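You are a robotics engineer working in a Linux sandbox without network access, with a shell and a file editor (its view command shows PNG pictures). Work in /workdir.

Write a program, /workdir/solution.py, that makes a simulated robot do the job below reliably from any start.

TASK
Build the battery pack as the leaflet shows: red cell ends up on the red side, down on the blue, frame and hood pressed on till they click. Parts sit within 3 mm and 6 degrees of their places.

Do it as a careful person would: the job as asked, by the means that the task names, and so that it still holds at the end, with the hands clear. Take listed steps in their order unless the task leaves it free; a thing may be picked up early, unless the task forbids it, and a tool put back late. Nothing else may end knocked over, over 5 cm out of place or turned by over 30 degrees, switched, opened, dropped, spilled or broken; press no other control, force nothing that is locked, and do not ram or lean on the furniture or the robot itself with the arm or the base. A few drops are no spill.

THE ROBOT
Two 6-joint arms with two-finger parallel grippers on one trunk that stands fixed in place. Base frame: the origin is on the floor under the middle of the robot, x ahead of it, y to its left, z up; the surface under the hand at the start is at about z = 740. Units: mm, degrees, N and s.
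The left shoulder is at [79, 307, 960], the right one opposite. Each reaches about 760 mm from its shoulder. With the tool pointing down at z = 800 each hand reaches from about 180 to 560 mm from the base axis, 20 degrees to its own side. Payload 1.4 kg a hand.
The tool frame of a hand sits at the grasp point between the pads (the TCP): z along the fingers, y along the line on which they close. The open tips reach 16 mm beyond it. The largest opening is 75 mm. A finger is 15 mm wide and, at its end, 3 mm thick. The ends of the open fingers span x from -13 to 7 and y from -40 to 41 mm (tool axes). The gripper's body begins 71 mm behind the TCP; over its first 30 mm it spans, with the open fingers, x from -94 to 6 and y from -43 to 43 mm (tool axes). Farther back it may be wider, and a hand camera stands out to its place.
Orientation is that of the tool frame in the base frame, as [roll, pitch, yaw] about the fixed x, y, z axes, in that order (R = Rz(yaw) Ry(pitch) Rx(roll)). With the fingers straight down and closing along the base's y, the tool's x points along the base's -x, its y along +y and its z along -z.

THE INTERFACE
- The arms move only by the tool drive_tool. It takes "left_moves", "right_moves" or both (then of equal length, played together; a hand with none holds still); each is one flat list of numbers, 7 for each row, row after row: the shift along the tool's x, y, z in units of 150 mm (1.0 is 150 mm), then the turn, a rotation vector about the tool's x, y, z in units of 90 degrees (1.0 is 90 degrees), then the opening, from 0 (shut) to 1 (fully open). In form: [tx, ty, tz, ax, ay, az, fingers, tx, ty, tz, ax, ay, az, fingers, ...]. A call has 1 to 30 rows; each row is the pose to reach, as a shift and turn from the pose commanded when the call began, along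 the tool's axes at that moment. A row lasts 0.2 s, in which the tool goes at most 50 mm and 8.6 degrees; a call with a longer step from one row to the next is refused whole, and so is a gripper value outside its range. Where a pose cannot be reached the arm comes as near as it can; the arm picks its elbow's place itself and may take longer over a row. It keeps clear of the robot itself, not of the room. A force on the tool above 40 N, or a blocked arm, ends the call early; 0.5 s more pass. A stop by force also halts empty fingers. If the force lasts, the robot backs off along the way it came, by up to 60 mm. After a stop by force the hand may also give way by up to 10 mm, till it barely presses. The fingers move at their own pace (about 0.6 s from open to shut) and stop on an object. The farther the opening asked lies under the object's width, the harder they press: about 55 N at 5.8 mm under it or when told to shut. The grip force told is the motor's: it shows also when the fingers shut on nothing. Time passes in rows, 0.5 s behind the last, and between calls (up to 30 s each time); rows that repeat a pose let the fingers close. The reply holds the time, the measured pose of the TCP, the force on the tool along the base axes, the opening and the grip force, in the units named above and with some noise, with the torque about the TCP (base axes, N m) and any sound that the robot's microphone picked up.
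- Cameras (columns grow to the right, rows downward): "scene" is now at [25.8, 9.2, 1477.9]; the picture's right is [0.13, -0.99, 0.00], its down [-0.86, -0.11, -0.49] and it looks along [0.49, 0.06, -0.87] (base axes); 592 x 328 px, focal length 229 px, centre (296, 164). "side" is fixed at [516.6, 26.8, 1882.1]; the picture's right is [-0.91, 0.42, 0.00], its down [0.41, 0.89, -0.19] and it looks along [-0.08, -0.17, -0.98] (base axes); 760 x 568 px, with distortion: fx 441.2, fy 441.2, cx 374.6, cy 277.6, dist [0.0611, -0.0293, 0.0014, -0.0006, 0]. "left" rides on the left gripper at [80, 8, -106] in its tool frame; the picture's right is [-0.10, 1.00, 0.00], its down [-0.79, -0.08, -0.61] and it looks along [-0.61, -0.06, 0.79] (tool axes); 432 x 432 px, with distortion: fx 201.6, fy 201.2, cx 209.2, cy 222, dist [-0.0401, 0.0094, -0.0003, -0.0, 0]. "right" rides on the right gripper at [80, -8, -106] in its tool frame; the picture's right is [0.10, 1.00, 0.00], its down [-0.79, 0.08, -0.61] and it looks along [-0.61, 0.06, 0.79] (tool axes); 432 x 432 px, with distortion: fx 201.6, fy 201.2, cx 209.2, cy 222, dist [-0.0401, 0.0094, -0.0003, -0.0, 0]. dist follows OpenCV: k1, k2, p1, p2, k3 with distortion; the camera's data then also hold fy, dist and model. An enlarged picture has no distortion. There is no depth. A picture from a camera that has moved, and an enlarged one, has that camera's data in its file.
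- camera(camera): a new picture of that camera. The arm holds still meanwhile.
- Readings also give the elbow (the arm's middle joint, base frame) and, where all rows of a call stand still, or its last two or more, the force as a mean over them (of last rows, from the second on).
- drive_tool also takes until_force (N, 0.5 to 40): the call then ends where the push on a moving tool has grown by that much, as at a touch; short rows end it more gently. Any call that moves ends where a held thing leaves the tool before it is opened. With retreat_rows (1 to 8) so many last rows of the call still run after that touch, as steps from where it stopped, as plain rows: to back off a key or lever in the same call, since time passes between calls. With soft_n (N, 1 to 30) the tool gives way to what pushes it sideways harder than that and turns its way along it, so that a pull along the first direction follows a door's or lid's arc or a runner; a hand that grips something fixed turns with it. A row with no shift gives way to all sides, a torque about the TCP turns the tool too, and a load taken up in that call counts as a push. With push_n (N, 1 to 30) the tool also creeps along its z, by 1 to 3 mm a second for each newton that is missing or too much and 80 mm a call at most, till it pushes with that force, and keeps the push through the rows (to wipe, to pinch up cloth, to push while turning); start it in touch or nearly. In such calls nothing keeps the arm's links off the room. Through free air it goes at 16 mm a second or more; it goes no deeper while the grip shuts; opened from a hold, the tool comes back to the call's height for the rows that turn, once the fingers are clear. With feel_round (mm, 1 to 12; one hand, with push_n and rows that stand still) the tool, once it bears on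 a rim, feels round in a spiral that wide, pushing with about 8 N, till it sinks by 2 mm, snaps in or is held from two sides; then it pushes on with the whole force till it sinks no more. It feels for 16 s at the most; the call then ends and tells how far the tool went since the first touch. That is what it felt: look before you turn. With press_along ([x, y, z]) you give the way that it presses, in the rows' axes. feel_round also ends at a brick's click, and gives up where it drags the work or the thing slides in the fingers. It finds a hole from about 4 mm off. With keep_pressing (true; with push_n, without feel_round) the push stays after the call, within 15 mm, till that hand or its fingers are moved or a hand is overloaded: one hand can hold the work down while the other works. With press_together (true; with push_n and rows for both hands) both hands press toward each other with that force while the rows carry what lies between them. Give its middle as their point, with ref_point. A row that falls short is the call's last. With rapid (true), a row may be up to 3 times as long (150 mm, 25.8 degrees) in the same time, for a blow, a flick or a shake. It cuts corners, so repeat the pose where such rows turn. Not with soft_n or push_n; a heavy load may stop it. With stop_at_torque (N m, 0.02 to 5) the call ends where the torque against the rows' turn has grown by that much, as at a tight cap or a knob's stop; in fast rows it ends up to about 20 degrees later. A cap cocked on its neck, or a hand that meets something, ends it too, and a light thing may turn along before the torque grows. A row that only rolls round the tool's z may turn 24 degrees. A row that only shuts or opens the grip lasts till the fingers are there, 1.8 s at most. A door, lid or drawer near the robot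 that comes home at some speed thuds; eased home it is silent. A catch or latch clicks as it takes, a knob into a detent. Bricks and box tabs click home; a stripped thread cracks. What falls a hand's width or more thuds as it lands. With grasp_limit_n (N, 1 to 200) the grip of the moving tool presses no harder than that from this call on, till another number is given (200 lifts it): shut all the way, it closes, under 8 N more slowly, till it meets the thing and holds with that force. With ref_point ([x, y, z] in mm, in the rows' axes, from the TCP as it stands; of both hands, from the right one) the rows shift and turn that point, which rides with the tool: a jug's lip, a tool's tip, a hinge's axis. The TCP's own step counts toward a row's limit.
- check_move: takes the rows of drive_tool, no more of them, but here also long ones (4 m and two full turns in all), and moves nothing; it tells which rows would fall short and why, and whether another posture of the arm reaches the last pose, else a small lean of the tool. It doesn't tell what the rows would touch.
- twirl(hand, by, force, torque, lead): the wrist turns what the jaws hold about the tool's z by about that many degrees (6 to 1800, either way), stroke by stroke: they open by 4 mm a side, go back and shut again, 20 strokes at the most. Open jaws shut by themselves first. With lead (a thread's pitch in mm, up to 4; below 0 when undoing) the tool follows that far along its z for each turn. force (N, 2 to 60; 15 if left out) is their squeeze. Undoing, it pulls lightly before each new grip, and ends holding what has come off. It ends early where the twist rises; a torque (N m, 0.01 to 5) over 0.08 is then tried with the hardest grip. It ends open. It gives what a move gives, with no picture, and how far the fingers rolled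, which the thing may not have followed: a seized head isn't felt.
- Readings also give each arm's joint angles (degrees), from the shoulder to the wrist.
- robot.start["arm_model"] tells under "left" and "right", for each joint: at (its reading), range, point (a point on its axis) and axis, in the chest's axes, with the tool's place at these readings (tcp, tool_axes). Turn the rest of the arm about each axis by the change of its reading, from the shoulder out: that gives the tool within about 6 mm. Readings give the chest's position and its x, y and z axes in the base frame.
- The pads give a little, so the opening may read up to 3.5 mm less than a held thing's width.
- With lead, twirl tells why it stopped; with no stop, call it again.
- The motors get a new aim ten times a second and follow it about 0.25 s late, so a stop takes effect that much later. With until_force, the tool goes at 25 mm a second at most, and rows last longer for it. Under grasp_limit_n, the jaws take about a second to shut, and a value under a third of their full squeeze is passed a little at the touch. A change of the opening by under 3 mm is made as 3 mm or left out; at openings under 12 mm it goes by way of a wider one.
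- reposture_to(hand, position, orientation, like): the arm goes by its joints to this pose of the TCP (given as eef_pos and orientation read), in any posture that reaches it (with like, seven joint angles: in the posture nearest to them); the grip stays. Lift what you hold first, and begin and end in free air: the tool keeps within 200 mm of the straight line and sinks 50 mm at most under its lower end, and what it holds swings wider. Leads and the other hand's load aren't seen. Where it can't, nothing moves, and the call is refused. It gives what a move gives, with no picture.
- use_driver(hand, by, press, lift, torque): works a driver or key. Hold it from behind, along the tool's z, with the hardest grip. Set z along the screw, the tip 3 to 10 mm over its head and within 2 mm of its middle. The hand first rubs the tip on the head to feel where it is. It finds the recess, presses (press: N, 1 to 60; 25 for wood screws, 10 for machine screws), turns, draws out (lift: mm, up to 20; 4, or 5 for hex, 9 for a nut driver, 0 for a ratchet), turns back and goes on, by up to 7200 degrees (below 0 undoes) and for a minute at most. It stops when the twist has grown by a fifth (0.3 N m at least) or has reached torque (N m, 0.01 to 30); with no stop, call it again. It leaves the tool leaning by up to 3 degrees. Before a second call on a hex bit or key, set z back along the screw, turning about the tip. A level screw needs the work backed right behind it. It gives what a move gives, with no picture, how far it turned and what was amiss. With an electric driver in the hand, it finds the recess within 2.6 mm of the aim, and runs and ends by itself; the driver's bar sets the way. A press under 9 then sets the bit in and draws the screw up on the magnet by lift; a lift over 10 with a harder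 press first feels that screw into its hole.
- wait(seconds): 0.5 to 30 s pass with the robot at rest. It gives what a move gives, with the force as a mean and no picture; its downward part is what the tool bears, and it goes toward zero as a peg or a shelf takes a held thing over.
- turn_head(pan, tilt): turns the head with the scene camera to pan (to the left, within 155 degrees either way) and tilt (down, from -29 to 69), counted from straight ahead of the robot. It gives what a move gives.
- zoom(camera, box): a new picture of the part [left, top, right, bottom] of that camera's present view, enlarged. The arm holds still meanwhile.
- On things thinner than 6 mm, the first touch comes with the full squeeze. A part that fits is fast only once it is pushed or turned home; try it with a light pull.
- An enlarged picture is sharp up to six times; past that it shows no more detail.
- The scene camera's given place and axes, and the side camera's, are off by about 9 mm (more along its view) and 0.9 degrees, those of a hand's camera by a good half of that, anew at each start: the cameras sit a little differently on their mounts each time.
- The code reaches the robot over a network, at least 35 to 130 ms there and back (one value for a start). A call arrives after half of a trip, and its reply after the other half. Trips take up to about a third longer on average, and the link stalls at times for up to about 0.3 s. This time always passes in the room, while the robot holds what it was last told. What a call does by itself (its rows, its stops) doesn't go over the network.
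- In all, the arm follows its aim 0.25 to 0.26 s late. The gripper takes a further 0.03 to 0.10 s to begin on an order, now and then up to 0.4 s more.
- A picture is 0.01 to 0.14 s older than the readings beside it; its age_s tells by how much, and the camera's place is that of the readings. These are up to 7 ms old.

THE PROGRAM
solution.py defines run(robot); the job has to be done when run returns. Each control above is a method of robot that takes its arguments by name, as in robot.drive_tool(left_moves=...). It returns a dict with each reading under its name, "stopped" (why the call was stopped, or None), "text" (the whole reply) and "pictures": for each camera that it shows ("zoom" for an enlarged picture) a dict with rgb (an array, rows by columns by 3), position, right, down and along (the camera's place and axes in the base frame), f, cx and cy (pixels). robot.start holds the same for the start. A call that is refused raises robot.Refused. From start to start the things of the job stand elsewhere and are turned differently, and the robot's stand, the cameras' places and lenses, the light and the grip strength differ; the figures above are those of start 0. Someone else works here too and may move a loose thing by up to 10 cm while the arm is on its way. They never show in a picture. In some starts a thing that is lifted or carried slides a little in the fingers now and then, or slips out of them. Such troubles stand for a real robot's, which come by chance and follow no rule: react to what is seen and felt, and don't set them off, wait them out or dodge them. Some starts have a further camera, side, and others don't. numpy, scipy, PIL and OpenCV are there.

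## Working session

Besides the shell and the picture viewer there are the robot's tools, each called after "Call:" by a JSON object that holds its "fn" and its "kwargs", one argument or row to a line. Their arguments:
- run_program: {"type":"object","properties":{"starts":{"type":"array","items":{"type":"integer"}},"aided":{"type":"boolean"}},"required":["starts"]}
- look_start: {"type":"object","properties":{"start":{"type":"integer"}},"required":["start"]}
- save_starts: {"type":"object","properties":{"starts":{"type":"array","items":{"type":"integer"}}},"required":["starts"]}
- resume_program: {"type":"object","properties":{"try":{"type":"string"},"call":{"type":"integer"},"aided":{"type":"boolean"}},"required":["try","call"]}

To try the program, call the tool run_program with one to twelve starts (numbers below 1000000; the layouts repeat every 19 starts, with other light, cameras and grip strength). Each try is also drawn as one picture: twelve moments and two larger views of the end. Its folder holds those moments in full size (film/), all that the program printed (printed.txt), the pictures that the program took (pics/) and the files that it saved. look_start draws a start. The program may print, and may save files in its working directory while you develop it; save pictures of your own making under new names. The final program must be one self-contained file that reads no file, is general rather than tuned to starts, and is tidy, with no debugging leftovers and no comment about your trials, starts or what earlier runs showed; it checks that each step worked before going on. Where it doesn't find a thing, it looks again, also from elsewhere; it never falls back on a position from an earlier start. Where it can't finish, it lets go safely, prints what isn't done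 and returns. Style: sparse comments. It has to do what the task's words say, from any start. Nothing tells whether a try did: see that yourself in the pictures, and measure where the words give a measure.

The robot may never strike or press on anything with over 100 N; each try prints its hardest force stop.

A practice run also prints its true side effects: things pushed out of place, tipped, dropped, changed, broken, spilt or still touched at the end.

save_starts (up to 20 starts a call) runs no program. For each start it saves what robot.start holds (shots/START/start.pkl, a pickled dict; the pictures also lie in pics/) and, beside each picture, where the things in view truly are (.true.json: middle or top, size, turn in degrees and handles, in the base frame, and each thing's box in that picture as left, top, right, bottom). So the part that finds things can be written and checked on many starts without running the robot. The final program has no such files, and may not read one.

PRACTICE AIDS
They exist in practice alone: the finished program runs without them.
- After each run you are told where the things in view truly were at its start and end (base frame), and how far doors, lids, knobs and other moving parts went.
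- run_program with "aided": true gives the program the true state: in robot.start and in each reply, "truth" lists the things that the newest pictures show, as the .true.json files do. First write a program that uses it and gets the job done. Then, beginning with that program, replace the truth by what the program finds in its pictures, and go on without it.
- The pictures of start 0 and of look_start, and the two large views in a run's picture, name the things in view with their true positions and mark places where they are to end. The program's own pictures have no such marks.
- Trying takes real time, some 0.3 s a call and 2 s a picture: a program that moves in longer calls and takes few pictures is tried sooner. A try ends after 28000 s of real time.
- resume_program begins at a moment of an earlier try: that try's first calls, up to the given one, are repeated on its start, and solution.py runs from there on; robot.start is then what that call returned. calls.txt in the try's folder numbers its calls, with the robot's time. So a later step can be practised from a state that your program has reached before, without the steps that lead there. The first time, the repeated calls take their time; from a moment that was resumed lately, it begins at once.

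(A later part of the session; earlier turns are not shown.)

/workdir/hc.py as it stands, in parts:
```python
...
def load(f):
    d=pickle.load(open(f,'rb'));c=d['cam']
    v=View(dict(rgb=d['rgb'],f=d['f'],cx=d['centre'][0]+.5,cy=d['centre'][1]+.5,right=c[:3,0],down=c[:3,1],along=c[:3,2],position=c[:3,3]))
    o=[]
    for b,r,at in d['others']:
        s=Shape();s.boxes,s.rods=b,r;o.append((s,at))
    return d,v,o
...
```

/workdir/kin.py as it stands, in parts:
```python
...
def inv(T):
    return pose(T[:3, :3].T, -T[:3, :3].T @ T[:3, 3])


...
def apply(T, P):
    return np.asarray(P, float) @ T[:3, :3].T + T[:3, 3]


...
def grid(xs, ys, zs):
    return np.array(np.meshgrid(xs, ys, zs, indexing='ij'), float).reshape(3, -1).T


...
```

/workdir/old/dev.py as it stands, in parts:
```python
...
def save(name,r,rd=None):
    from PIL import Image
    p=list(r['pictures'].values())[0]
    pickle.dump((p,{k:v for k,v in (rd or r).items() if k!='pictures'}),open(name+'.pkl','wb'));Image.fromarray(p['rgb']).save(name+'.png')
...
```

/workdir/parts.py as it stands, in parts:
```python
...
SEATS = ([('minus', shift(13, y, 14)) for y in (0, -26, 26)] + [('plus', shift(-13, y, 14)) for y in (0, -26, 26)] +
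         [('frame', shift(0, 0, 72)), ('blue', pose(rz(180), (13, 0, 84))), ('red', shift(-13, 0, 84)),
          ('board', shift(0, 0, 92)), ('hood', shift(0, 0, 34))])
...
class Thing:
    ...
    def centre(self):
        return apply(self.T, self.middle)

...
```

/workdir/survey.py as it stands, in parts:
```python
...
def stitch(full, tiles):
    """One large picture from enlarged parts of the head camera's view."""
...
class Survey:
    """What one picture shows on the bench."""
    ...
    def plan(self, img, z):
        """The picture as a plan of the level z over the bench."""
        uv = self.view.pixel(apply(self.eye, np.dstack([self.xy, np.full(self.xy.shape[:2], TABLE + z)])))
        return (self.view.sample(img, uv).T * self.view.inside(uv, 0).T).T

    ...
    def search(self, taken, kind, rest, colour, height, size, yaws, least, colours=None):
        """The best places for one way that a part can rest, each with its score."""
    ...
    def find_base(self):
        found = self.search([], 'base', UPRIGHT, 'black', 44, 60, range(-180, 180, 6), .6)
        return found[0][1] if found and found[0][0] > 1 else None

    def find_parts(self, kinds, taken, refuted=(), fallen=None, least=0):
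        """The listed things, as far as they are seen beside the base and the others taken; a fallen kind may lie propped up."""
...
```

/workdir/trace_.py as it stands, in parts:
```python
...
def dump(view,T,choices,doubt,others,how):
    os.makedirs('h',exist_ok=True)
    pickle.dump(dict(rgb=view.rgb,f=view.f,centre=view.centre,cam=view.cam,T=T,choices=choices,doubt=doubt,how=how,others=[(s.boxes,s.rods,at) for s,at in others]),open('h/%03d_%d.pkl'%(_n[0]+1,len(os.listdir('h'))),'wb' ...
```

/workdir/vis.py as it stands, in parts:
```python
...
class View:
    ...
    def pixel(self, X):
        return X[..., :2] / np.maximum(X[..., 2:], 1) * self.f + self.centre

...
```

```bash
cd /workdir; grep -h END runs/067_*/log.txt; cat lg; ./lg 067_start251 | cut -c1-220 | head -150
```

```text
END 0 [1102.3] 595.48 ['VmHWM:\t  208860 kB\n']
END 0 [881.6] 541.80 ['VmHWM:\t  241832 kB\n']
END 0 [962.1] 536.95 ['VmHWM:\t  198844 kB\n']
END 0 [960.3] 553.90 ['VmHWM:\t  219904 kB\n']
END 0 [1005.1] 563.06 ['VmHWM:\t  200936 kB\n']
END 0 [897.4] 509.57 ['VmHWM:\t  209820 kB\n']
END 0 [1330.9] 789.65 ['VmHWM:\t  267004 kB\n']
END 0 [926.9] 514.02 ['VmHWM:\t  187108 kB\n']
END 0 [807.6] 468.39 ['VmHWM:\t  258060 kB\n']
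END 0 [901.8] 508.61 ['VmHWM:\t  225844 kB\n']
END 0 [1070.6] 631.82 ['VmHWM:\t  205116 kB\n']
END 9 [2146.7] 2027.85 ['VmHWM:\t  353656 kB\n']
#!/bin/bash
# lg RUN [from-pattern] : compact log
f=$(ls -d /workdir/runs/$1* | tail -1)/log.txt
if [ -n "$2" ]; then sed -n "/$2/,\$p" $f; else cat $f; fi | grep -v "${V:-offset\|  chi \|  mv \|LAG}" | sed 's/  */ /g;s/\[ /[/g' | cut -c1-170
 distrust left [0. 0. 0. 0. 0. 0. 0. 0. 0.] False
 distrust right [0. 0. 0. 0. 0. 0. 0. 0. 0.] False
 truth 0 []
 truth 1 []
 truth 2 []
survey [('hood', [790, -222, 774], 89), ('blue', [327, -342, 753], 0), ('red', [682, -112, 753], 0), ('board', [508, 29, 750], 0), ('minus', [579, 269, 775], 0), ('plus',
mount left [-5.37 -0.63 10.06 -0.16 -0.05 0.23] 0.73
 see 2 l base q 0.76 moved [-15.07 5.87 -5.06 3.15 1.65 1.18]
 see 3 l base q 0.74 moved [-0.1 -1.12 1.44 -0.07 -0.06 -0.14]
 see 4 l base q 0.74 moved [1.84 4.3 -0.02 -0.14 -0.18 0.3 ]
mount right [-0.38 1.27 -2.72 0.17 0.02 0.06] 0.74
 see 6 r base q 0.79 moved [-3.31 17.06 0.04 1.89 1.48 1.16]
 see 7 r base q 0.78 moved [0.77 0.93 2.05 0.43 0.16 0. ]
 see 8 r base q 0.79 moved [1.35 -1.23 -0.48 -0.19 -0.15 -0.23]
TAKE minus left final q [6.4 39.58 103.18 -10.72 -2.63 -2.45] cost 4.24 [91.7]
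 see 9 l minus q 0.58 moved [-7.77 -13.95 0.54 0.81 0.53 -0. ]
 see 10 l minus q 0.61 moved [-7.35 -13.87 0.21 0.85 0.85 0. ]
 see 11 l minus q 0.53 moved [-0.06 0.86 1.48 0.69 -1.2 0. ]
 see 12 l minus q 0.56 moved [-0.01 0.92 1.61 0.76 -1.46 -0. ]
TROUBLE the cell with its red end down is not where it was [114.0] 
 distrust left [0.59 -0.23 0. 0.27 -0.1 -0.27 2.96 -0.28 -2.05] False
 distrust right [0.01 0. -0. 0. -0.01 -0.01 0.07 0.02 -0.01] False
 truth 3 []
 truth 4 []
 truth 5 []
survey [('hood', [786, -214, 774], 89), ('blue', [322, -334, 753], 0), ('red', [675, -110, 753], 0), ('board', [499, 26, 750], 0), ('minus', [583, 360, 775], 0), ('plus',
TAKE minus left final q [1.66 29.32 126.45 -27.81 1.37 0.94] cost 4.36 [125.8]
 see 13 l minus q 0.56 moved [-0.39 -5.7 2.48 0.65 -1.16 -0. ]
 see 14 l minus q 0.59 moved [-0.11 -5.74 2.43 0.61 -1.14 -0. ]
TROUBLE the cell with its red end down is not where it was [178.7] 
 distrust left [0. 0. 0. 0. 0. 0. 0. 0. 0.] False
 distrust right [0. 0. 0. 0. 0. 0. 0. 0. 0.] False
 truth 6 []
 truth 7 []
 truth 8 []
survey [('hood', [786, -214, 774], 89), ('blue', [322, -334, 753], 0), ('red', [675, -110, 753], 0), ('board', [499, 26, 750], 0), ('minus', [567, 259, 775], 0), ('minus'
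TAKE minus left final q [7.47 30.58 122.99 -22.29 21.4 17.65] cost 4.55 [190.3]
 see 15 l minus q 0.58 moved [-0.54 -6.75 1.79 0.73 -0.72 0. ]
 see 16 l minus q 0.61 moved [-0.1 -6.84 1.72 0.72 -0.87 -0. ]
 see 17 l minus q 0.57 moved [-0.56 0.67 0.52 0.42 -0.85 0. ]
 see 18 l minus q 0.57 moved [-0.48 0.66 0.52 0.42 -0.91 0. ]
TROUBLE the cell with its red end down is not where it was [248.4] 
 distrust left [-0.01 -0.02 0.02 0.2 -0.04 -0.11 0.29 0.2 -1.16] False
 distrust right [0.01 -0. -0. 0.01 -0.01 -0.03 0.11 -0.04 -0.04] False
 truth 9 []
 truth 10 []
 truth 11 []
survey [('hood', [786, -211, 774], 89), ('blue', [322, -337, 753], 0), ('red', [675, -110, 753], 0), ('board', [498, 24, 750], 0), ('plus', [589, 425, 775], 0), ('minus',
TAKE minus left final q [8.94 39.79 102.94 -9.26 14.07 12.8 ] cost 4.59 [260.1]
 see 19 l minus q 0.58 moved [-2.63 -4.08 1.47 1.2 -0.21 -1.57]
 see 20 l minus q 0.59 moved [-2.39 -4.23 1.38 1.04 -0.17 -0. ]
TROUBLE the cell with its red end down is not where it was [314.3] 
 distrust left [0. 0. 0. 0. 0. 0. 0. 0. 0.] False
 distrust right [0. 0. 0. 0. 0. 0. 0. 0. 0.] False
 truth 12 []
 truth 13 []
 truth 14 []
survey [('hood', [786, -211, 774], 89), ('blue', [322, -337, 753], 0), ('red', [675, -110, 753], 0), ('board', [498, 24, 750], 0), ('minus', [566, 256, 775], 0), ('plus',
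TAKE minus left final q [-0.67 40.5 104.15 -12.45 -23.63 -20.14] cost 4.59 [326.2]
 see 21 l minus q 0.64 moved [-4.15 -1.83 1.57 0.48 0.38 -0. ]
 see 22 l minus q 0.64 moved [0.59 1.18 0.56 0.79 -0.29 0. ]
 servo [-0.84 1.25 -0.8 ] 0.40
 see 23 l minus q 0.63 moved [1.07 1.26 0.56 -0.22 0.93 -0. ]
 servo [2.77 2.79 0.56] 0.16
 see 24 l minus q 0.64 moved [-1.04 0.13 0.08 -0.26 0.96 0. ]
 servo [0.28 0.56 -1.05] 0.77
 gripped 19.50 21
 see 25 l minus q 0.78 moved [-7.62 0.03 0.09 -0.12 0.5 -0. ]
INSERT minus q [-23.23 55.79 65.76 4.52 -3.15 -1.36] [396.1]
 see 26 l base q 0.72 moved [-5.5 -9.66 -2.53 -0.31 -0.4 -1.03]
 see 27 l minus q 0.79 moved [-0.73 0.18 0.29 0.2 -0.25 0. ]
 see 28 l base q 0.75 moved [0.32 -0.26 0.6 -0.07 -0.08 0. ]
 see 29 l minus q 0.80 moved [-0.62 0.11 0.11 0.12 -0.15 0. ]
 servo [-0.52 -0.06 0.34] 0.17
 see 30 l base q 0.78 moved [-0.58 -0.1 -0.29 0.12 0.21 0.11]
 see 31 l minus q 0.77 moved [-0.14 0.25 0.14 0.34 -0.28 -0. ]
 servo [-1.08 1.2 -3.16] 0.55
 see 32 l base q 0.77 moved [-0.25 -0.31 0. 0.04 0.08 0.06]
 see 33 l minus q 0.77 moved [-0.4 0.03 0.05 -0.03 -0.08 0. ]
 servo [-0.52 0.15 -1.06] 0.44
 sunk -1.74
 push 1 moved [-2.19 1.96 -6.94] clicks 0
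 push 2.50 moved [-1.8 1.72 -9.31] clicks 0
 see 34 l base q 0.75 moved [0.24 2.11 0.04 0.04 -0.08 0.27]
 see 35 l minus q 0.84 moved [-0.22 0.26 0.05 0.03 -0. -0. ]
 inserted [-1.21 0.09 -5.54 0.24 0.59 -0.02] [0.1 -0.1 -1. ]
 see 36 l base q 0.77 moved [-0.38 -0.53 0.64 -0.02 -0.02 -0.08]
 seated 37 minus 0.78 [-0.09 0.11 0.29 -0.08 0.67 0. ]
TAKE minus left final q [1. 27.93 127.72 -27.68 0.83 0.56] cost 4.50 [427.2]
 see 38 l minus q 0.59 moved [4.36 6.59 1. 0.51 -0.82 -0. ]
 see 39 l minus q 0.61 moved [4.61 6.64 0.79 0.55 -0.58 -0. ]
 see 40 l minus q 0.57 moved [0.87 0.47 -0.4 0.55 -0.68 0. ]
 see 41 l minus q 0.58 moved [1.05 0.43 -0.41 0.54 -0.74 -0. ]
TROUBLE the cell with its red end down is not where it was [434.7] 
 distrust left [-0.01 -0.01 0.06 0.05 0.01 -0.01 0.13 -0.03 -0.3 ] False
 distrust right [-0.03 0. -0. -0.01 0.02 0.04 -0.02 0.16 0.04] False
 truth 15 []
 truth 16 []
 truth 17 []
survey [('hood', [787, -212, 774], 89), ('blue', [326, -333, 753], 0), ('red', [676, -110, 753], 0), ('board', [500, 26, 750], 0), ('minus', [566, 256, 775], 0), ('plus',
TAKE minus left final q [7.17 29.28 124.15 -22.19 21.15 17.47] cost 4.69 [446.3]
 see 42 l minus q 0.57 moved [5.18 0.88 1.53 -0.5 -3.43 -0.01]
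 see 43 l minus q 0.60 moved [3.92 1.33 0.1 0.54 -0.59 -0. ]
TROUBLE the cell with its red end down is not where it was [500.8] 
 distrust left [0. 0. 0. 0. 0. 0. 0. 0. 0.] False
 distrust right [0. 0. 0. 0. 0. 0. 0. 0. 0.] False
 truth 18 []
 truth 19 []
 truth 20 []
survey [('hood', [787, -212, 774], 89), ('blue', [326, -333, 753], 0), ('red', [676, -110, 753], 0), ('board', [499, 26, 750], 0), ('minus', [566, 257, 775], 0), ('plus',
TAKE minus left final q [-4.29 35.01 114.73 -21.66 4.55 3.45] cost 4.80 [512.5]
 see 44 l minus q 0.58 moved [2.14 1.75 0.78 0.22 -0.7 -0. ]
 see 45 l minus q 0.58 moved [2.21 1.88 0.86 0.35 -0.7 0. ]
TROUBLE the cell with its red end down is not where it was [563.5] 
 distrust left [0. 0. 0. 0. 0. 0. 0. 0. 0.] False
 distrust right [0. 0. 0. 0. 0. 0. 0. 0. 0.] False
 truth 21 []
 truth 22 []
 truth 23 []
survey [('hood', [787, -212, 774], 89), ('blue', [326, -333, 753], 0), ('red', [676, -110, 753], 0), ('board', [500, 26, 750], 0), ('plus', [588, 425, 775], 0), ('plus', 
TAKE minus left final q [0.8 36.83 110.12 -14.79 23.9 20.03] cost 4.94 [575.7]
 see 46 l minus q 0.58 moved [1.49 0.54 0.67 0.42 -0.48 -0. ]
 see 47 l minus q 0.60 moved [1.73 0.62 0.64 0.64 -0.55 -0. ]
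TROUBLE the cell with its red end down is not where it was [625.7] 
 distrust left [0. 0. 0. 0. 0. 0. 0. 0. 0.] False
 distrust right [0. 0. 0. 0. 0. 0. 0. 0. 0.] False
 truth 24 []
 truth 25 []
 truth 26 []
survey [('hood', [787, -212, 774], 89), ('blue', [326, -333, 753], 0), ('red', [676, -109, 753], 0), ('board', [500, 26, 750], 0), ('plus', [588, 425, 775], 0), ('plus', 
TAKE minus left final q [-4.66 29.05 124.76 -23.2 -19.09 -15.92] cost 5.00 [637.9]
 see 48 l minus q 0.55 moved [2.8 3.86 0.34 0.6 -0.35 0. ]
 see 49 l minus q 0.57 moved [3.27 4.11 0.29 0.73 -0.57 0. ]
TROUBLE the cell with its red end down is not where it was [683.2] 
 distrust left [0. 0. 0. 0. 0. 0. 0. 0. 0.] False
 distrust right [0. 0. 0. 0. 0. 0. 0. 0. 0.] False
 truth 27 []
 truth 28 []
 truth 29 []
survey [('hood', [787, -212, 774], 89), ('blue', [326, -333, 753], 0), ('red', [676, -110, 753], 0), ('board', [500, 26, 750], 0), ('plus', [410, 240, 775], 0), ('plus', 
TAKE minus left final q [-14.14 39. 104.55 -6.18 -33.21 -30.94] cost 5.09 [694.8]
 see 50 l minus q 0.57 moved [0.48 3.87 0.31 -0.16 0.42 0. ]
 see 51 l minus q 0.58 moved [0.54 4.18 0.17 0.04 0.8 -0. ]
TROUBLE the cell with its red end down is not where it was [746.6] 
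 distrust left [0. 0. 0. 0. 0. 0. 0. 0. 0.] False
 distrust right [0. 0. 0. 0. 0. 0. 0. 0. 0.] False
 truth 30 []
 truth 31 []
 truth 32 []
survey [('hood', [787, -212, 774], 89), ('blue', [326, -333, 753], 0), ('red', [676, -110, 753], 0), ('board', [500, 26, 750], 0), ('plus', [588, 425, 775], 0), ('plus', 
```

```bash
cd /workdir; cat mont.py; python3 mont.py /tmp/a.png 3 1 runs/067_start251/s/009_*.jpg runs/067_start251/s/011_*.jpg runs/067_start251/s/013_*.jpg runs/067_start251/s/021_*.jpg runs/067_start251/s/025_*.jpg runs/067_start251/s/044_*.jpg; sed -n 1,228p parts.py
```

```text
import sys
from PIL import Image
def mont(files,out,cols=2,scale=1.0):
    ims=[Image.open(f).convert('RGB') for f in files]
    ims=[i.resize((int(i.width*scale),int(i.height*scale)),Image.LANCZOS) for i in ims]
    w=max(i.width for i in ims);h=max(i.height for i in ims)
    rows=(len(ims)+cols-1)//cols
    M=Image.new('RGB',(w*cols,h*rows))
    for k,i in enumerate(ims): M.paste(i,((k%cols)*w,(k//cols)*h))
    M.save(out)
if __name__=='__main__':
    mont(sys.argv[4:],sys.argv[1],int(sys.argv[2]),float(sys.argv[3]))
from vis import *  #dev

# Part frames: x across, y along, z up from the underside. The pack's frame lies on the bench, blue side at +x.
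POCKETS = [(x, y) for x in (-13, 13) for y in (-26, 0, 26)]
PINS = [(x, y) for x in (-13, 13) for y in (-44, 44)]
STUD = 24.
CELLS, BARS, FLAT = ('plus', 'minus'), ('red', 'blue'), ('frame', 'red', 'blue', 'board')


def circle(x, y, r, zs, n=12):
    return np.array([(x + r * np.cos(a), y + r * np.sin(a), z) for z in zs for a in np.arange(n) * 2 * np.pi / n])


def border(x, y, z):
    return np.r_[grid((-x, x), np.linspace(-y, y, 9), z), grid(np.linspace(-x, x, 5), (-y, y), z)]


def base_shape():
    s = Shape()
    s.box(-54.1, 54.1, -84.2, 84.2, 0, 10, 't', 6)
    s.box(-34.9, -28.5, -56, 56, 14.2, 33.8)
    s.box(28.5, 34.9, -56, 56, 14.2, 33.8, 'tv')
    s.box(-28.5, 28.5, -55, 55, 10, 33, '')
    s.box(-28.4, 28.4, -50, 50, 33.8, 43.7, 'tv')
    for x, y in POCKETS:
        s.ring(x, y, 43.7, 10.9, 18)
    for k in (-1, 1):
        s.rod(0, 13 * k, 5, 43.7, 71)
        s.ring(0, 13 * k, 72, 4.4, 10)
        s.line((-43.5, 64.5 * k, 19.5), (43.5, 64.5 * k, 19.5), 6)
        s.box(-43.5, 43.5, 57 * k, 64.5 * k, 10, 19.5, '')
        for j in (-1, 1):
            s.box(36 * k, 43.5 * k, 16 * j, 64.5 * j, 10, 19.5, '')
            s.box(39 * k, 49 * k, 69 * j, 79 * j, 10, 14, '')
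            s.line((43.5 * k, 16 * j, 19.5), (43.5 * k, 64.5 * j, 19.5), 6)
    s.paint('black', .5, grid(range(-24, 25, 8), range(-45, 46, 9), 44))
    s.paint('red', .5, grid((-34, -31), range(-52, 53, 8), 33.8))
    s.paint('red', -.3, border(47, 70, 12))
    return s


def cell_shape(red_up):
    s = Shape()
    red, plain, way = (70, 0, 1) if red_up else (0, 70, -1)
    s.rod(0, 0, 10.55, 1, 69)
    for z, r, n in ((.1, 9.9, 24), (0, 8.7, 16), (55.7, 10.55, 28), (63.9, 10.55, 28), (69.9, 9.8, 24), (70, 4.6, 10)):
        s.ring(0, 0, plain + way * z, r, n)
    body, cap = circle(0, 0, 8, plain + way * np.arange(12, 48, 5)), circle(0, 0, 9, [red - 3 * way])
    s.paint('green', .7 if red_up else 1., body, body * (1, 1, 0) / 8)
    s.paint('green', -.2, circle(0, 0, 5, [plain]), (0, 0, -way))
    s.paint('red', -.7, circle(0, 0, 7.5, [plain]), (0, 0, -way))
    if red_up:
        s.paint('red', .3, cap, cap * (1, 1, 0) / 9)
        s.paint('red', .2, circle(0, 0, 7.5, [red]))
    return s


def lying_cell_colours():
    s, sides = Shape(), np.array([(-.77, -.64, 0), (-1, 0, 0), (-.77, .64, 0)])
    for colour, weight, zs in (('green', .5, range(4, 53, 6)), ('white', .2, (58, 61)), ('red', .3, (66, 68))):
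        s.paint(colour, weight, [10.3 * side + (0, 0, z) for z in zs for side in sides], np.tile(sides, (len(zs), 1)))
    s.paint('green', -.25, grid(0, (-19, 19), range(4, 70, 9)), (-1, 0, 0))
    s.paint('green', -.3, grid(0, 0, (-22, -15, 85, 92)), (-1, 0, 0))
    return s


def frame_shape():
    s = Shape()
    s.box(-28.5, 28.5, -50, 50, 0, 12)
    for x, y in POCKETS:
        s.ring(x, y, 12, 12.3, 20)
    for x, y in PINS:
        s.rod(x, y, 2, 12, 18)
        s.ring(x, y, 19, 1.2, 6)
    s.paint('white', 1, np.r_[border(26, 47, 12), grid(0, (-40, -13, 13, 40), 12)])
    s.paint('white', -.5, border(39, 60, 6))
    s.paint('white', -.5, [(x, y, 6) for x, y in POCKETS])
    return s


def bar_shape(colour, r):
    s = Shape()
    s.box(-10, 10, -49.5, 49.5, 0, 8)
    s.rect(-4.1, 4.1, -35.6, 35.6, 8)
    for y in (-44, 44):
        s.ring(0, y, 8, 2.9, 10)
    s.rod(0, STUD, r, 8, 26.5)
    s.ring(0, STUD, 28, r - 1.5, 14)
    s.ring(0, STUD, 26.5, r, 14)
    s.paint(colour, 1, border(7.5, 47, 8))
    s.paint(colour, -.7, border(18, 58, 4))
    s.paint('yellow', .15, [(0, STUD, z) for z in (16, 20, 24, 28)])
    return s


def fallen_bar_colours(colour, up):
    s, ys = Shape(), np.linspace(-46, 46, 11)
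    s.paint(colour, .9, np.r_[grid(10 * up, ys, 4), grid(6.5 * up, ys, (0, 8))], (up, 0, 0))
    s.paint(colour, -.7, np.r_[grid(0, ys, (-15, 23)), grid(5 * up, (-58, 58), 4)], (up, 0, 0))
    s.paint('yellow', .25, grid(2 * up, STUD, (18, 22, 26)), (up, 0, 0))
    return s


def board_shape():
    s = Shape()
    s.box(-24, 24, -36, 36, 0, 3)
    s.box(-10.9, 10.9, -6.8, 6.8, 3, 18.8, gap=2)
    s.rect(-8, 8, -4, 4, 18.8, 2)
    for x, y, r, colour in ((-13, STUD, 7.5, 'red'), (13, -STUD, 6, 'blue')):
        s.ring(x, y, 3, r, 16)
        s.ring(x, y, 3, r + 2.9, 20)
        s.paint(colour, .2, circle(x, y, r + 1.5, [3]))
    s.paint('green', .7, border(22, 34, 3))
    s.paint('green', -.6, border(30, 42, 2))
    s.paint('white', .1, border(9.5, 5.5, 18.8))
    return s


def handle_shape():
    s = Shape()
    s.box(-6.4, 6.4, -21.8, 21.8, 83, 99, gap=2)
    return s


def hood_shape():
    s = handle_shape()
    s.box(-32.5, 32.5, -54, 54, 0, 83, gap=3)
    for k in (-1, 1):
        s.paint('clear', .4, grid(31 * k, np.linspace(-50, 50, 7), np.linspace(4, 79, 5)), (k, 0, 0))
        s.paint('clear', .2, grid(np.linspace(-29, 29, 5), 52 * k, np.linspace(4, 79, 5)), (0, k, 0))
    s.paint('black', .2, grid(0, range(-16, 17, 4), 98))
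    s.paint('black', -.2, grid(0, range(-16, 17, 4), -15), (0, 0, -1))
    return s


def holder_shape():
    s = Shape()
    s.box(-50, 50, -75, 75, 0, 22, gap=4)
    s.paint('yellow', 1, np.r_[border(47, 72, 22), border(8, 65, 22)])
    s.paint('yellow', -.7, border(66, 90, 11))
    return s


def finger_section(z):
    """Back edge (x) and thickness of a finger at this z of the tool."""
    return np.interp(z, (-60, -18.7, 16), (-72, -36.8, -5.2)), np.interp(z, (-60, -31.7, -11.4, 16), (25, 15.8, 7.5, 2.9))


def finger_outline(width):
    s = Shape()
    flank = [(5.4, 3.06, 14.5), (5.6, 7.48, -11.35), (5.8, 15.78, -31.66)]
    inner = [(4.2, 3.95, -36.66), (7.1, .18, 3.34), (5.3, 0, 16), (-5.2, 0, 16), (-17.2, 0, 3.34), (-36.8, 1.25, -18.66)]
    for k in (-1, 1):
        for chain, gap in ((flank, 2), (inner, 2.5), ([(5.3, 0, 16), (5.3, 2, 16)], .4)):
            chain = (np.array(chain) + (0, width / 2, 0)) * (1, k, 1)
            for a, b in zip(chain, chain[1:]):
                s.line(a, b, gap)
    return s


def gripper_shape(width, whole=False):
    s = Shape()
    s.box(-94, 8, -60, 60, -100, -58, '')
    if whole:
        s.box(-90, 2, -46, 46, -260, -100, '')
        s.box(0, 105, -28, 28, -128, -84, '')
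    levels = (16.5, 12, 7, 1, -6, -13, -21, -30, -40, -50, -60)
    for z1, z0 in zip(levels, levels[1:]):
        back, thick = finger_section(z0)
        for k in (-1, 1):
            s.box(back, 7, k * width / 2, k * (width / 2 + thick), z0, z1, '')
    return s


SHAPES = dict(base=base_shape(), plus=cell_shape(True), minus=cell_shape(False), frame=frame_shape(),
              red=bar_shape('red', 6), blue=bar_shape('blue', 4.5), board=board_shape(), hood=hood_shape(),
              holder=holder_shape())
HANDLE = handle_shape()
NAMES = dict(plus='cell with its red end up', minus='cell with its red end down', frame='frame', red='red bus bar',
             blue='blue bus bar', board='circuit board', hood='hood')
SEATS = ([('minus', shift(13, y, 14)) for y in (0, -26, 26)] + [('plus', shift(-13, y, 14)) for y in (0, -26, 26)] +
         [('frame', shift(0, 0, 72)), ('blue', pose(rz(180), (13, 0, 84))), ('red', shift(-13, 0, 84)),
          ('board', shift(0, 0, 92)), ('hood', shift(0, 0, 34))])
UPRIGHT, CELL_LYING, HOOD_LYING = pose(), pose(ry(90), (-35, 0, 10.5)), pose(ry(90), (-41.5, 0, 32.5))
HOOD_ON_END, HOOD_ON_HANDLE = pose(rx(90), (0, 41.5, 54)), pose(ry(148.5), (-21, 0, 87.8))
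BAR_FALLEN = {up: pose(ry(-90 * up), (4 * up, 0, 10)) for up in (-1, 1)}
LOWEST = {kind: CELL_LYING if kind in CELLS else HOOD_LYING if kind == 'hood' else UPRIGHT for kind in NAMES}


def symmetries(kind):
    return np.array([pose(rz(a)) for a in range(0, 360, 10 if kind in CELLS else 180 if kind in ('frame', 'hood') else 360)])


def underside(kind, T):
    """Height of a part's lowest point at this pose."""
    shape = SHAPES[kind]
    points = [grid(*box.T) for box in shape.boxes] + [circle(x, y, r, zs) for x, y, r, *zs in shape.rods]
    return apply(T, np.vstack(points))[:, 2].min()


def askew(kind, T):
    """Whether a part at this pose rests on none of its sides."""
    up = np.abs(T[2, :3])
    return max(norm(up[:2]) * (kind in CELLS), *up) < np.cos(7 * DEG)


def propped_up(kind):
    """Ways to lie with one side or corner raised on something."""
    turns = [twist(np.r_[0, 0, 0, rz(a) @ (angle, 0, 0)]) @ LOWEST[kind] for angle in (15, 32) for a in range(0, 360, 45)]
    return [shift(0, 0, -underside(kind, T)) @ T for T in turns if askew(kind, T)]


class Thing:
    def __init__(self, kind, T, shape=None):
        self.kind, self.T, self.shape = kind, T, shape or SHAPES[kind]
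        self.rough = T  # where the head camera saw it; None once a hand camera has
        self.middle = np.mean(self.shape.bounds(), 0)

    @property
    def centre(self):
        return apply(self.T, self.middle)

    def is_like(self, other):
        return self.kind == other.kind and norm(self.centre - other.centre) < 15 and self.T[:3, 2] @ other.T[:3, 2] > .9

    def reversed(self):
        """The same cell, taken for one of the other row."""
        return Thing(CELLS[self.kind == CELLS[0]], self.T @ pose(rx(180), (0, 0, 70)))
```

View /tmp/a.png

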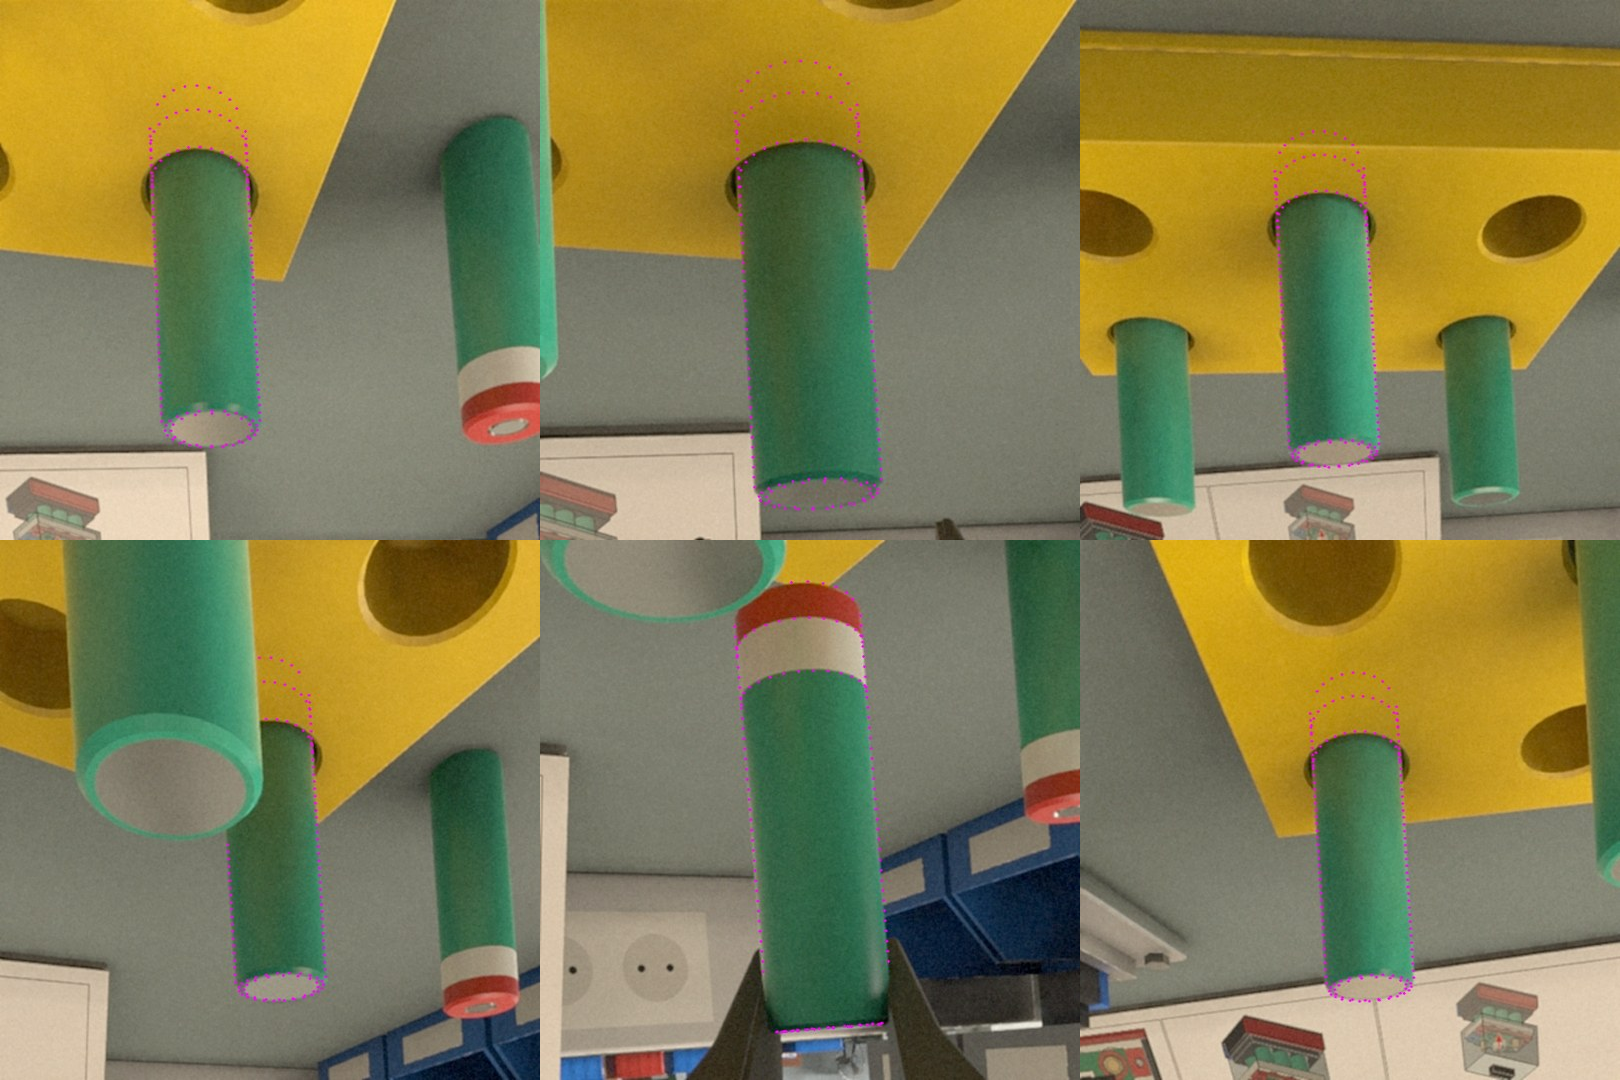

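```bash
cd /workdir; grep -m2 '^survey' runs/067_start251/log.txt; cat > hd.py <<'E'
from survey import *
from dev import *
fn=sys.argv[1]
v=View(stitch(*pickle.load(open(fn,'rb'))[:2]));S=Survey(v);b=S.find_base()
found=S.find_parts([k for k,_ in SEATS]+['holder'],[b])
print([(t.kind,t.centre.round(),np.round(s,2),np.round(t.note,2)) for s,t in S.all if t.kind=='holder'])
u,w=v.pixel(apply(S.eye,(float(sys.argv[2]),float(sys.argv[3]),760.))).astype(int)
sl=np.s_[w-150:w+150,u-200:u+200]
Image.fromarray(np.hstack([v.rgb[sl],np.uint8(255*S.maps['yellow'][sl].astype(float))[...,None].repeat(3,2)])).resize((1600,600)).save('/tmp/a.png')
shown=S.plan(v.img,0);bench=np.median(shown[(np.abs(S.xy-(400,0))<(170,400)).all(2)&shown.any(2)],axis=0);print(bench,v.img[w,u],v.img[w,u]/bench)
E
python3 hd.py runs/067_start251/survey0.pkl 540 311
```

```text
survey [('hood', [790, -222, 774], 89), ('blue', [327, -342, 753], 0), ('red', [682, -112, 753], 0), ('board', [508, 29, 750], 0), ('minus', [579, 269, 775], 0), ('plus', [605, 444, 775], 0), ('minus', [597, 373, 775], 0), ('minus', [536, 329, 775], 0), ('plus', [423, 253, 775], 0), ('plus', [540, 123, 775], 0), ('frame', [406, 116, 749], 0)]
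survey [('hood', [786, -214, 774], 89), ('blue', [322, -334, 753], 0), ('red', [675, -110, 753], 0), ('board', [499, 26, 750], 0), ('minus', [583, 360, 775], 0), ('plus', [590, 428, 775], 0), ('minus', [567, 259, 775], 0), ('plus', [410, 243, 775], 0), ('minus', [523, 317, 775], 0), ('plus', [529, 117, 775], 0), ('frame', [396, 110, 749], 0)]
[('holder', array([542., 313., 751.]), np.float64(0.82), array([0.34, 0.48]))]
[156.57 156.52 132.79] [252.24 193.7   33.82] [1.61 1.24 0.25]
```

View /tmp/a.png

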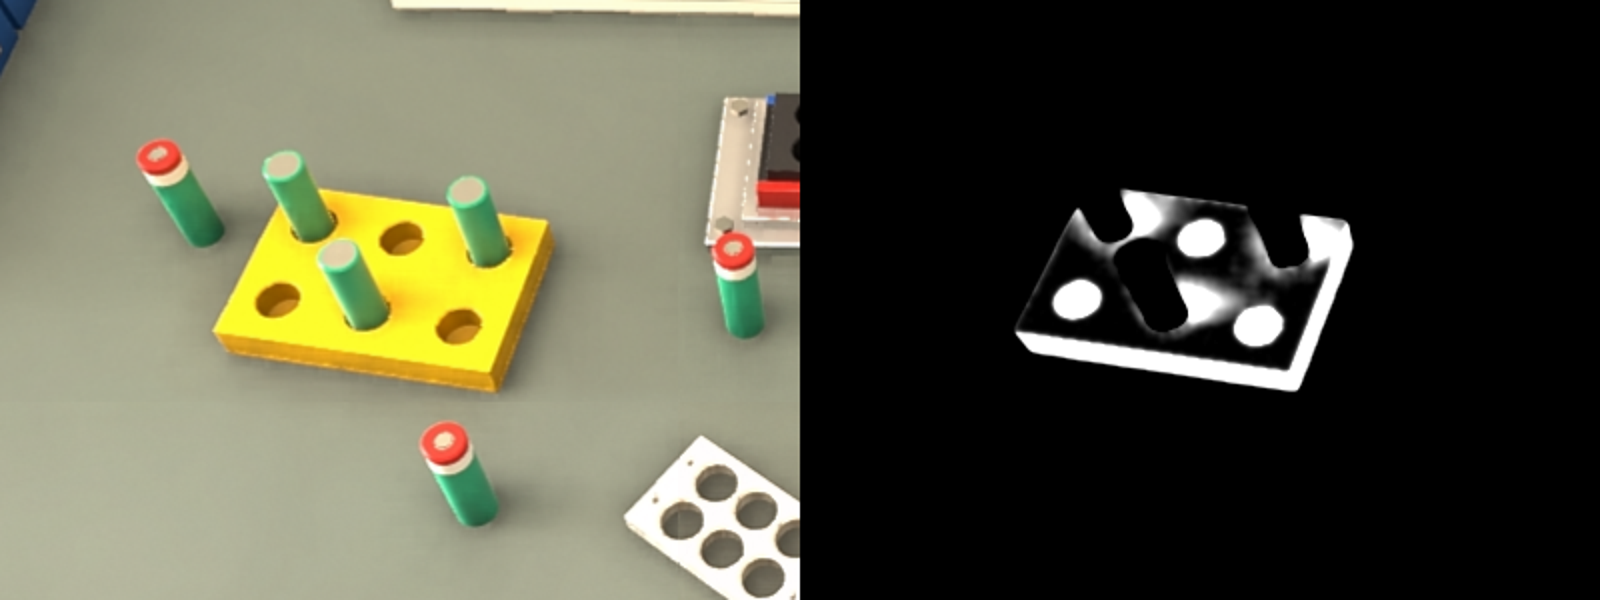

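```bash
cd /workdir
./lg 067_start246 | grep -n "TROUBLE\|TAKE\|INSERT\|PRESS" | cut -c1-150; ./lg 067_start246 "TAKE red" | head -90
```

```text
13:TAKE minus left final q [4.27 20.71 135.27 -23.28 10.7 9.49] cost 4.08 [70.4]
21:INSERT minus q [-22.52 54.2 64.89 12.73 -1.1 -2.33] [100.7]
41:TAKE minus left final q [19.3 17.25 139.74 -23.59 14.4 12.99] cost 4.52 [132.2]
51:INSERT minus q [-25.14 55.26 63.04 13.01 -3.14 -3.72] [151.3]
81:TAKE minus left final q [7.89 10.47 146.4 -20.85 5.71 5.46] cost 4.12 [184.9]
97:INSERT minus q [-20.19 53. 65.12 16.77 -0.15 0.02] [209.1]
121:TAKE plus left final q [-3.05 41.84 96.27 -2.16 -2.01 -2.29] cost 3.37 [237.1]
129:INSERT plus q [-23.77 48.58 73.54 13.31 -1.84 -2.74] [252.6]
153:TAKE plus left final q [-22.13 31.5 114.21 -7.53 -15.16 -16.31] cost 3.69 [278.2]
161:INSERT plus q [-26.72 51.49 67.8 16.44 -4.74 -4.31] [293.4]
194:TAKE plus left final q [-14.35 12.03 141.86 -13.72 3.62 4.35] cost 3.46 [325.0]
206:INSERT plus q [-21.42 49.71 68.37 21.72 -0.93 -1.19] [345.2]
227:TAKE frame left final q [-44. 46.24 98.25 -4.23 20.69 23.17] cost 3.16 [370.6]
235:INSERT frame q [-22.84 47.64 74. 16.26 -15.14 -16.24] [386.4]
256:PRESS frame left [-25.22 56.41 59.7 22.89 -10.03 -11.33] [418.1]
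268:TAKE blue left stage q [-25.36 53.79 73.7 47.84 -6.61 -54.99] cost 16.24 [458.5]
284:TAKE blue left final q [-29.21 36.46 127.41 -32.16 -22.3 -18.69] cost 3.26 [513.9]
300:INSERT blue q [-23.63 52.85 68.96 6. 4.8 3.5 ] [540.2]
332:TAKE red right final q [-0.2 59.68 71.49 47.24 -52.02 -88.11] cost 7.00 [579.4]
344:INSERT red q [35.41 63.39 48.84 15.94 4.4 3.06] [609.8]
371:TROUBLE something is in the way of the right hand [636.7] 
376:TAKE red left stage q [-27.33 61.35 49.49 51.63 22.69 85.97] cost 26.49 [662.9]
379:TROUBLE a pose is out of the reach of the left arm [688.3] 
384:TAKE red left stage q [-23.61 63.5 47.09 53.75 6.91 -90.29] cost 27.58 [703.0]
389:TROUBLE the red bus bar is not where it was [731.7] 
394:TAKE red left stage q [-24.82 64.88 43.23 57.16 2.78 -90.58] cost 33.89 [745.8]
399:TROUBLE the red bus bar is not where it was [777.4] 
404:TAKE red left stage q [-20.36 58.79 54.1 48.53 12.54 41.5 ] cost 23.88 [791.9]
407:TROUBLE the red bus bar is not where it was [814.9] 
413:TAKE red left stage q [-28.33 52.83 69.91 27.18 -14.42 -65.99] cost 20.56 [829.4]
416:TROUBLE the red bus bar is not where it was [870.5] 
429:TAKE board right rake q [39.65 40.19 115.76 -15.62 -5.61 38.27] [-13.84 21.56 4.32] [932.4]
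445:TAKE board left stage q [-43.24 36.85 107.06 30.02 5.27 41.65] cost 15.96 [991.1]
457:TAKE board left final q [-38.96 29.54 141.12 -36.66 15.56 14.52] cost 3.85 [1042.6]
469:INSERT board q [-27.58 51.26 65.2 18.54 -19.96 -19.05] [1063.8]
501:TAKE hood right tow q [-6.09 60.41 112.91 -63.04 26.4 99.37] cost 29.53 [1114.5]
522:TAKE hood right final q [-9.27 58.28 62.27 57.6 3.26 61.22] cost 4.89 [1191.4]
536:INSERT hood q [42.51 61.33 77.78 -54.64 42.22 -4.28] [1212.4]
573:PRESS hood left [-25.64 50.96 64.93 19.2 -11.27 -11.09] [1260.9]
TAKE red right final q [-0.2 59.68 71.49 47.24 -52.02 -88.11] cost 7.00 [579.4]
 see 203 r red q 0.77 moved [1.86 1.52 0.24 0.33 -0.06 -0.24]
 see 204 r red q 0.77 moved [1.57 1.48 0.35 0.03 0.02 0.08]
 servo [1.79 1.41 1.56] 0.60
 see 205 r red q 0.77 moved [-0.3 -0.16 -0.02 -0.01 -0.01 -0.07]
 servo [-1.78 0.09 -1.5 ] 0.54
 see 206 r red q 0.71 moved [0.46 0.07 -0.15 -0.05 -0.24 0.25]
 servo [1.14 0.97 -1.26] 0.27
 see 207 r red q 0.73 moved [0.17 0.11 0.18 0.01 -0.33 0.11]
 servo [-0.74 0.43 -0.95] 0.33
 gripped 10.60 12
 see 208 r red q 0.65 moved [1.09 -1.22 0.14 -0.06 -0.64 0.04]
INSERT red q [35.41 63.39 48.84 15.94 4.4 3.06] [609.8]
WATCH [-119.86 263.34 249.54 1. ] [-1.41 32.07 71.61 48.25 42.63 55.21]
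 see 209 l base q 0.71 moved [-0.39 -0.14 -1.8 0.45 -0.04 -0.13]
 see 210 r base q 0.67 moved [-0.39 -0.31 3.39 -0.11 -0. -0.42]
 see 211 r red q 0.66 moved [1.36 0.29 -0.2 0.07 -0.32 0.33]
 see 212 l base q 0.75 moved [0.04 -0.21 -0.23 0.08 -0. 0.02]
 see 213 l red q 0.71 moved [1.35 -4.76 -3.82 0.19 -0.43 -0.34]
 see 214 r base q 0.67 moved [-0.57 0.26 -0.46 -0.12 0.13 -0.1 ]
 see 215 r red q 0.69 moved [-0.18 -0.05 0.06 -0.24 -0.31 -0.38]
 see 216 l base q 0.75 moved [-0.09 0.74 0.49 0.1 0. 0.12]
 see 217 l red q 0.74 moved [0.12 -1.61 -1.36 0.12 -0.16 0.07]
 servo [1.4 1.83 -0.66] 0.51
 see 218 r base q 0.67 moved [0.35 -0.84 0.02 0. 0.13 -0.06]
 see 219 r red q 0.67 moved [-0.48 -0.07 0.05 -0.06 0.53 -0.49]
 see 220 l base q 0.76 moved [-0.21 1.41 -0.34 0.15 0.05 0.15]
 see 221 l red q 0.71 moved [0.43 -1.3 -1.82 0.22 -0.06 0.1 ]
 servo [-1.05 -1.01 -1.38] 0.66
 see 222 r base q 0.68 moved [-1.2 1.07 -0.19 -0.1 -0.05 0.16]
 see 223 r red q 0.66 moved [0.43 0.15 0.01 -0.01 -0.45 0.22]
 see 224 l base q 0.77 moved [-0.2 0.99 0.81 0.07 0.01 0.08]
 see 225 l red q 0.74 moved [0.24 -1. -1.09 0.18 -0.28 -0. ]
 servo [0.73 0.05 4.74] 0.17
 see 226 r base q 0.70 moved [-0. -0.61 1. 0.04 -0.13 -0.06]
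 see 227 r red q 0.69 moved [-0.18 0.02 -0.04 -0.04 0.33 0.03]
 see 228 l base q 0.78 moved [-0.31 0.99 0.67 0.04 -0.01 0.04]
 see 229 l red q 0.73 moved [0.29 0.22 -0.79 -0.48 -0.17 0. ]
 servo [0.68 0.47 9.2 ] 0.48
TROUBLE something is in the way of the right hand [636.7] 
 distrust left [-0.03 -0.02 -0.01 0.01 -0.01 -0.01 0. 0.03 0.01] False
 distrust right [0.02 0.09 -0.19 0.12 0.01 -0.02 -0.03 -0.04 -0.5 ] False
 truth 1 []
survey [('holder', [447, 345, 752], 0), ('hood', [668, -369, 773], 90), ('board', [375, 54, 749], 0), ('red', [582, 45, 791], 38)]
TAKE red left stage q [-27.33 61.35 49.49 51.63 22.69 85.97] cost 26.49 [662.9]
 see 230 l red q 0.57 moved [19.37 17.61 -26.21 8.59 -13.27 28.37]
 PROPPED
TROUBLE a pose is out of the reach of the left arm [688.3] 
 distrust left [0. 0. 0. 0. 0. 0. 0. 0. 0.] False
 distrust right [0. 0. 0. 0. 0. 0. 0. 0. 0.] False
 truth 2 []
survey [('holder', [447, 345, 752], 0), ('hood', [668, -369, 773], 90), ('board', [375, 54, 749], 0), ('red', [583, 46, 790], 37)]
TAKE red left stage q [-23.61 63.5 47.09 53.75 6.91 -90.29] cost 27.58 [703.0]
 see 231 l red q 0.60 moved [-2.91 -20.55 8.03 5.25 -10.33 16.25]
 PROPPED
 see 232 l red q 0.29 moved [1.64 0.37 -1.33 0.09 -1.71 -0.25]
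 see 233 l red q 0.44 moved [3.43 5.18 -8.37 -1.48 -3.87 1.31]
TROUBLE the red bus bar is not where it was [731.7] 
 distrust left [0. 0. 0. 0. 0. 0. 0. 0. 0.] False
 distrust right [0. 0. 0. 0. 0. 0. 0. 0. 0.] False
 truth 3 []
survey [('holder', [447, 345, 751], 0), ('hood', [668, -369, 773], 90), ('board', [375, 54, 749], 0), ('red', [583, 46, 790], 37)]
TAKE red left stage q [-24.82 64.88 43.23 57.16 2.78 -90.58] cost 33.89 [745.8]
 see 234 l red q 0.50 moved [11.83 19.16 -23.48 7.1 -15.7 13.72]
 PROPPED
 see 235 l red q 0.36 moved [-0.21 0.94 0.05 -0.19 -0.14 1.1 ]
 see 236 l red q 0.49 moved [-0.05 3.34 -7.23 -0.13 0.54 0.91]
TROUBLE the red bus bar is not where it was [777.4] 
 distrust left [0. 0. 0. 0. 0. 0. 0. 0. 0.] False
 distrust right [0. 0. 0. 0. 0. 0. 0. 0. 0.] False
 truth 4 []
survey [('holder', [447, 345, 751], 0), ('hood', [668, -369, 773], 90), ('board', [375, 54, 749], 0), ('red', [589, 70, 787], 30)]
TAKE red left stage q [-20.36 58.79 54.1 48.53 12.54 41.5 ] cost 23.88 [791.9]
 see 237 l red q 0.33 moved [4.29 -16.27 4.91 2.88 9.87 -17.31]
 see 238 l red q 0.42 moved [14.01 12.43 11.37 3.09 5.65 -14.64]
TROUBLE the red bus bar is not where it was [814.9] 
 distrust left [0. 0. 0. 0. 0. 0. 0. 0. 0.] False
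 distrust right [0. 0. 0. 0. 0. 0. 0. 0. 0.] False
 truth 5 []
 truth 6 []
survey [('holder', [447, 349, 752], 0), ('hood', [668, -365, 773], 89), ('board', [375, 58, 749], 0), ('red', [586, 45, 789], 33)]
TAKE red left stage q [-28.33 52.83 69.91 27.18 -14.42 -65.99] cost 20.56 [829.4]
 see 239 l red q 0.30 moved [-16.3 -12.33 -21.25 1.6 -0.31 -2.96]
 see 240 l red q 0.41 moved [17.36 -14.09 -9.55 1.52 1.41 3.4 ]
TROUBLE the red bus bar is not where it was [870.5] 
 distrust left [0. 0. 0. 0. 0. 0. 0. 0. 0.] False
 distrust right [0. 0. 0. 0. 0. 0. 0. 0. 0.] False
 truth 7 []
 truth 8 []
 truth 9 []
```

```bash
cd /workdir; cat > bb.py <<'E'
from vis import *
import glob,pickle,re
R={}
for fn in sorted(glob.glob('runs/*/survey0.pkl')):
    s=int(re.search(r'start(\d+)',fn)[1])
    if s in R: continue
    full,tiles=pickle.load(open(fn,'rb'))[:2]
    v=View(full);uv=v.pixel(apply(inv(v.cam),grid(range(230,570,10),range(-400,400,10),740))).astype(int)
    b=np.median(v.img[uv[:,1],uv[:,0]],0);tb=[np.median(t['rgb'].reshape(-1,3),0).max() for t in tiles]
    R[s]=(*b,max(tb),min(tb),b[0]/b[1],b[2]/b[1],np.mean([(t['rgb'].max(2)>250).mean() for t in tiles]),fn)
A=np.array([r[:-1] for r in R.values()]);print(len(A));print(np.percentile(A,[0,2,10,50,90,98,100],axis=0).round(2))
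for k in (1,3,5,6,7):
    o=np.argsort(A[:,k]);print(k,[list(R)[i] for i in o[:4]],[list(R)[i] for i in o[-4:]])
print(R[251]);pickle.dump(R,open('/tmp/bb.pkl','wb'))
E
python3 bb.py
```

```text
163
[[6.8660e+01 6.7880e+01 5.6590e+01 9.4000e+01 5.2000e+01 8.8000e-01
  7.9000e-01 0.0000e+00]
 [7.2750e+01 7.5660e+01 6.5720e+01 1.0000e+02 6.2000e+01 9.2000e-01
  8.2000e-01 0.0000e+00]
 [8.2170e+01 8.3160e+01 7.1260e+01 1.0600e+02 6.9000e+01 9.5000e-01
  8.4000e-01 0.0000e+00]
 [9.7000e+01 9.7770e+01 8.5800e+01 1.2200e+02 7.7000e+01 9.9000e-01
  8.6000e-01 0.0000e+00]
 [1.1704e+02 1.1775e+02 1.0089e+02 1.4480e+02 9.1800e+01 1.0300e+00
  9.0000e-01 1.0000e-02]
 [1.3075e+02 1.2955e+02 1.1424e+02 1.5652e+02 1.0000e+02 1.0700e+00
  9.4000e-01 3.0000e-02]
 [1.5562e+02 1.5626e+02 1.3305e+02 2.0800e+02 1.3200e+02 1.1200e+00
  9.5000e-01 5.0000e-02]]
1 [35, 208, 130, 66] [116, 97, 65, 251]
3 [35, 130, 6, 127] [120, 39, 65, 251]
5 [195, 104, 71, 99] [11, 191, 232, 185]
6 [232, 185, 191, 246] [62, 195, 219, 104]
7 [2, 41, 164, 114] [192, 57, 116, 251]
(np.float32(155.62343), np.float32(156.264), np.float32(133.05057), np.float64(208.0), np.float64(132.0), np.float32(0.99590063), np.float32(0.8514473), np.float64(0.04723485394693474), 'runs/067_start251/survey0.pkl')
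```

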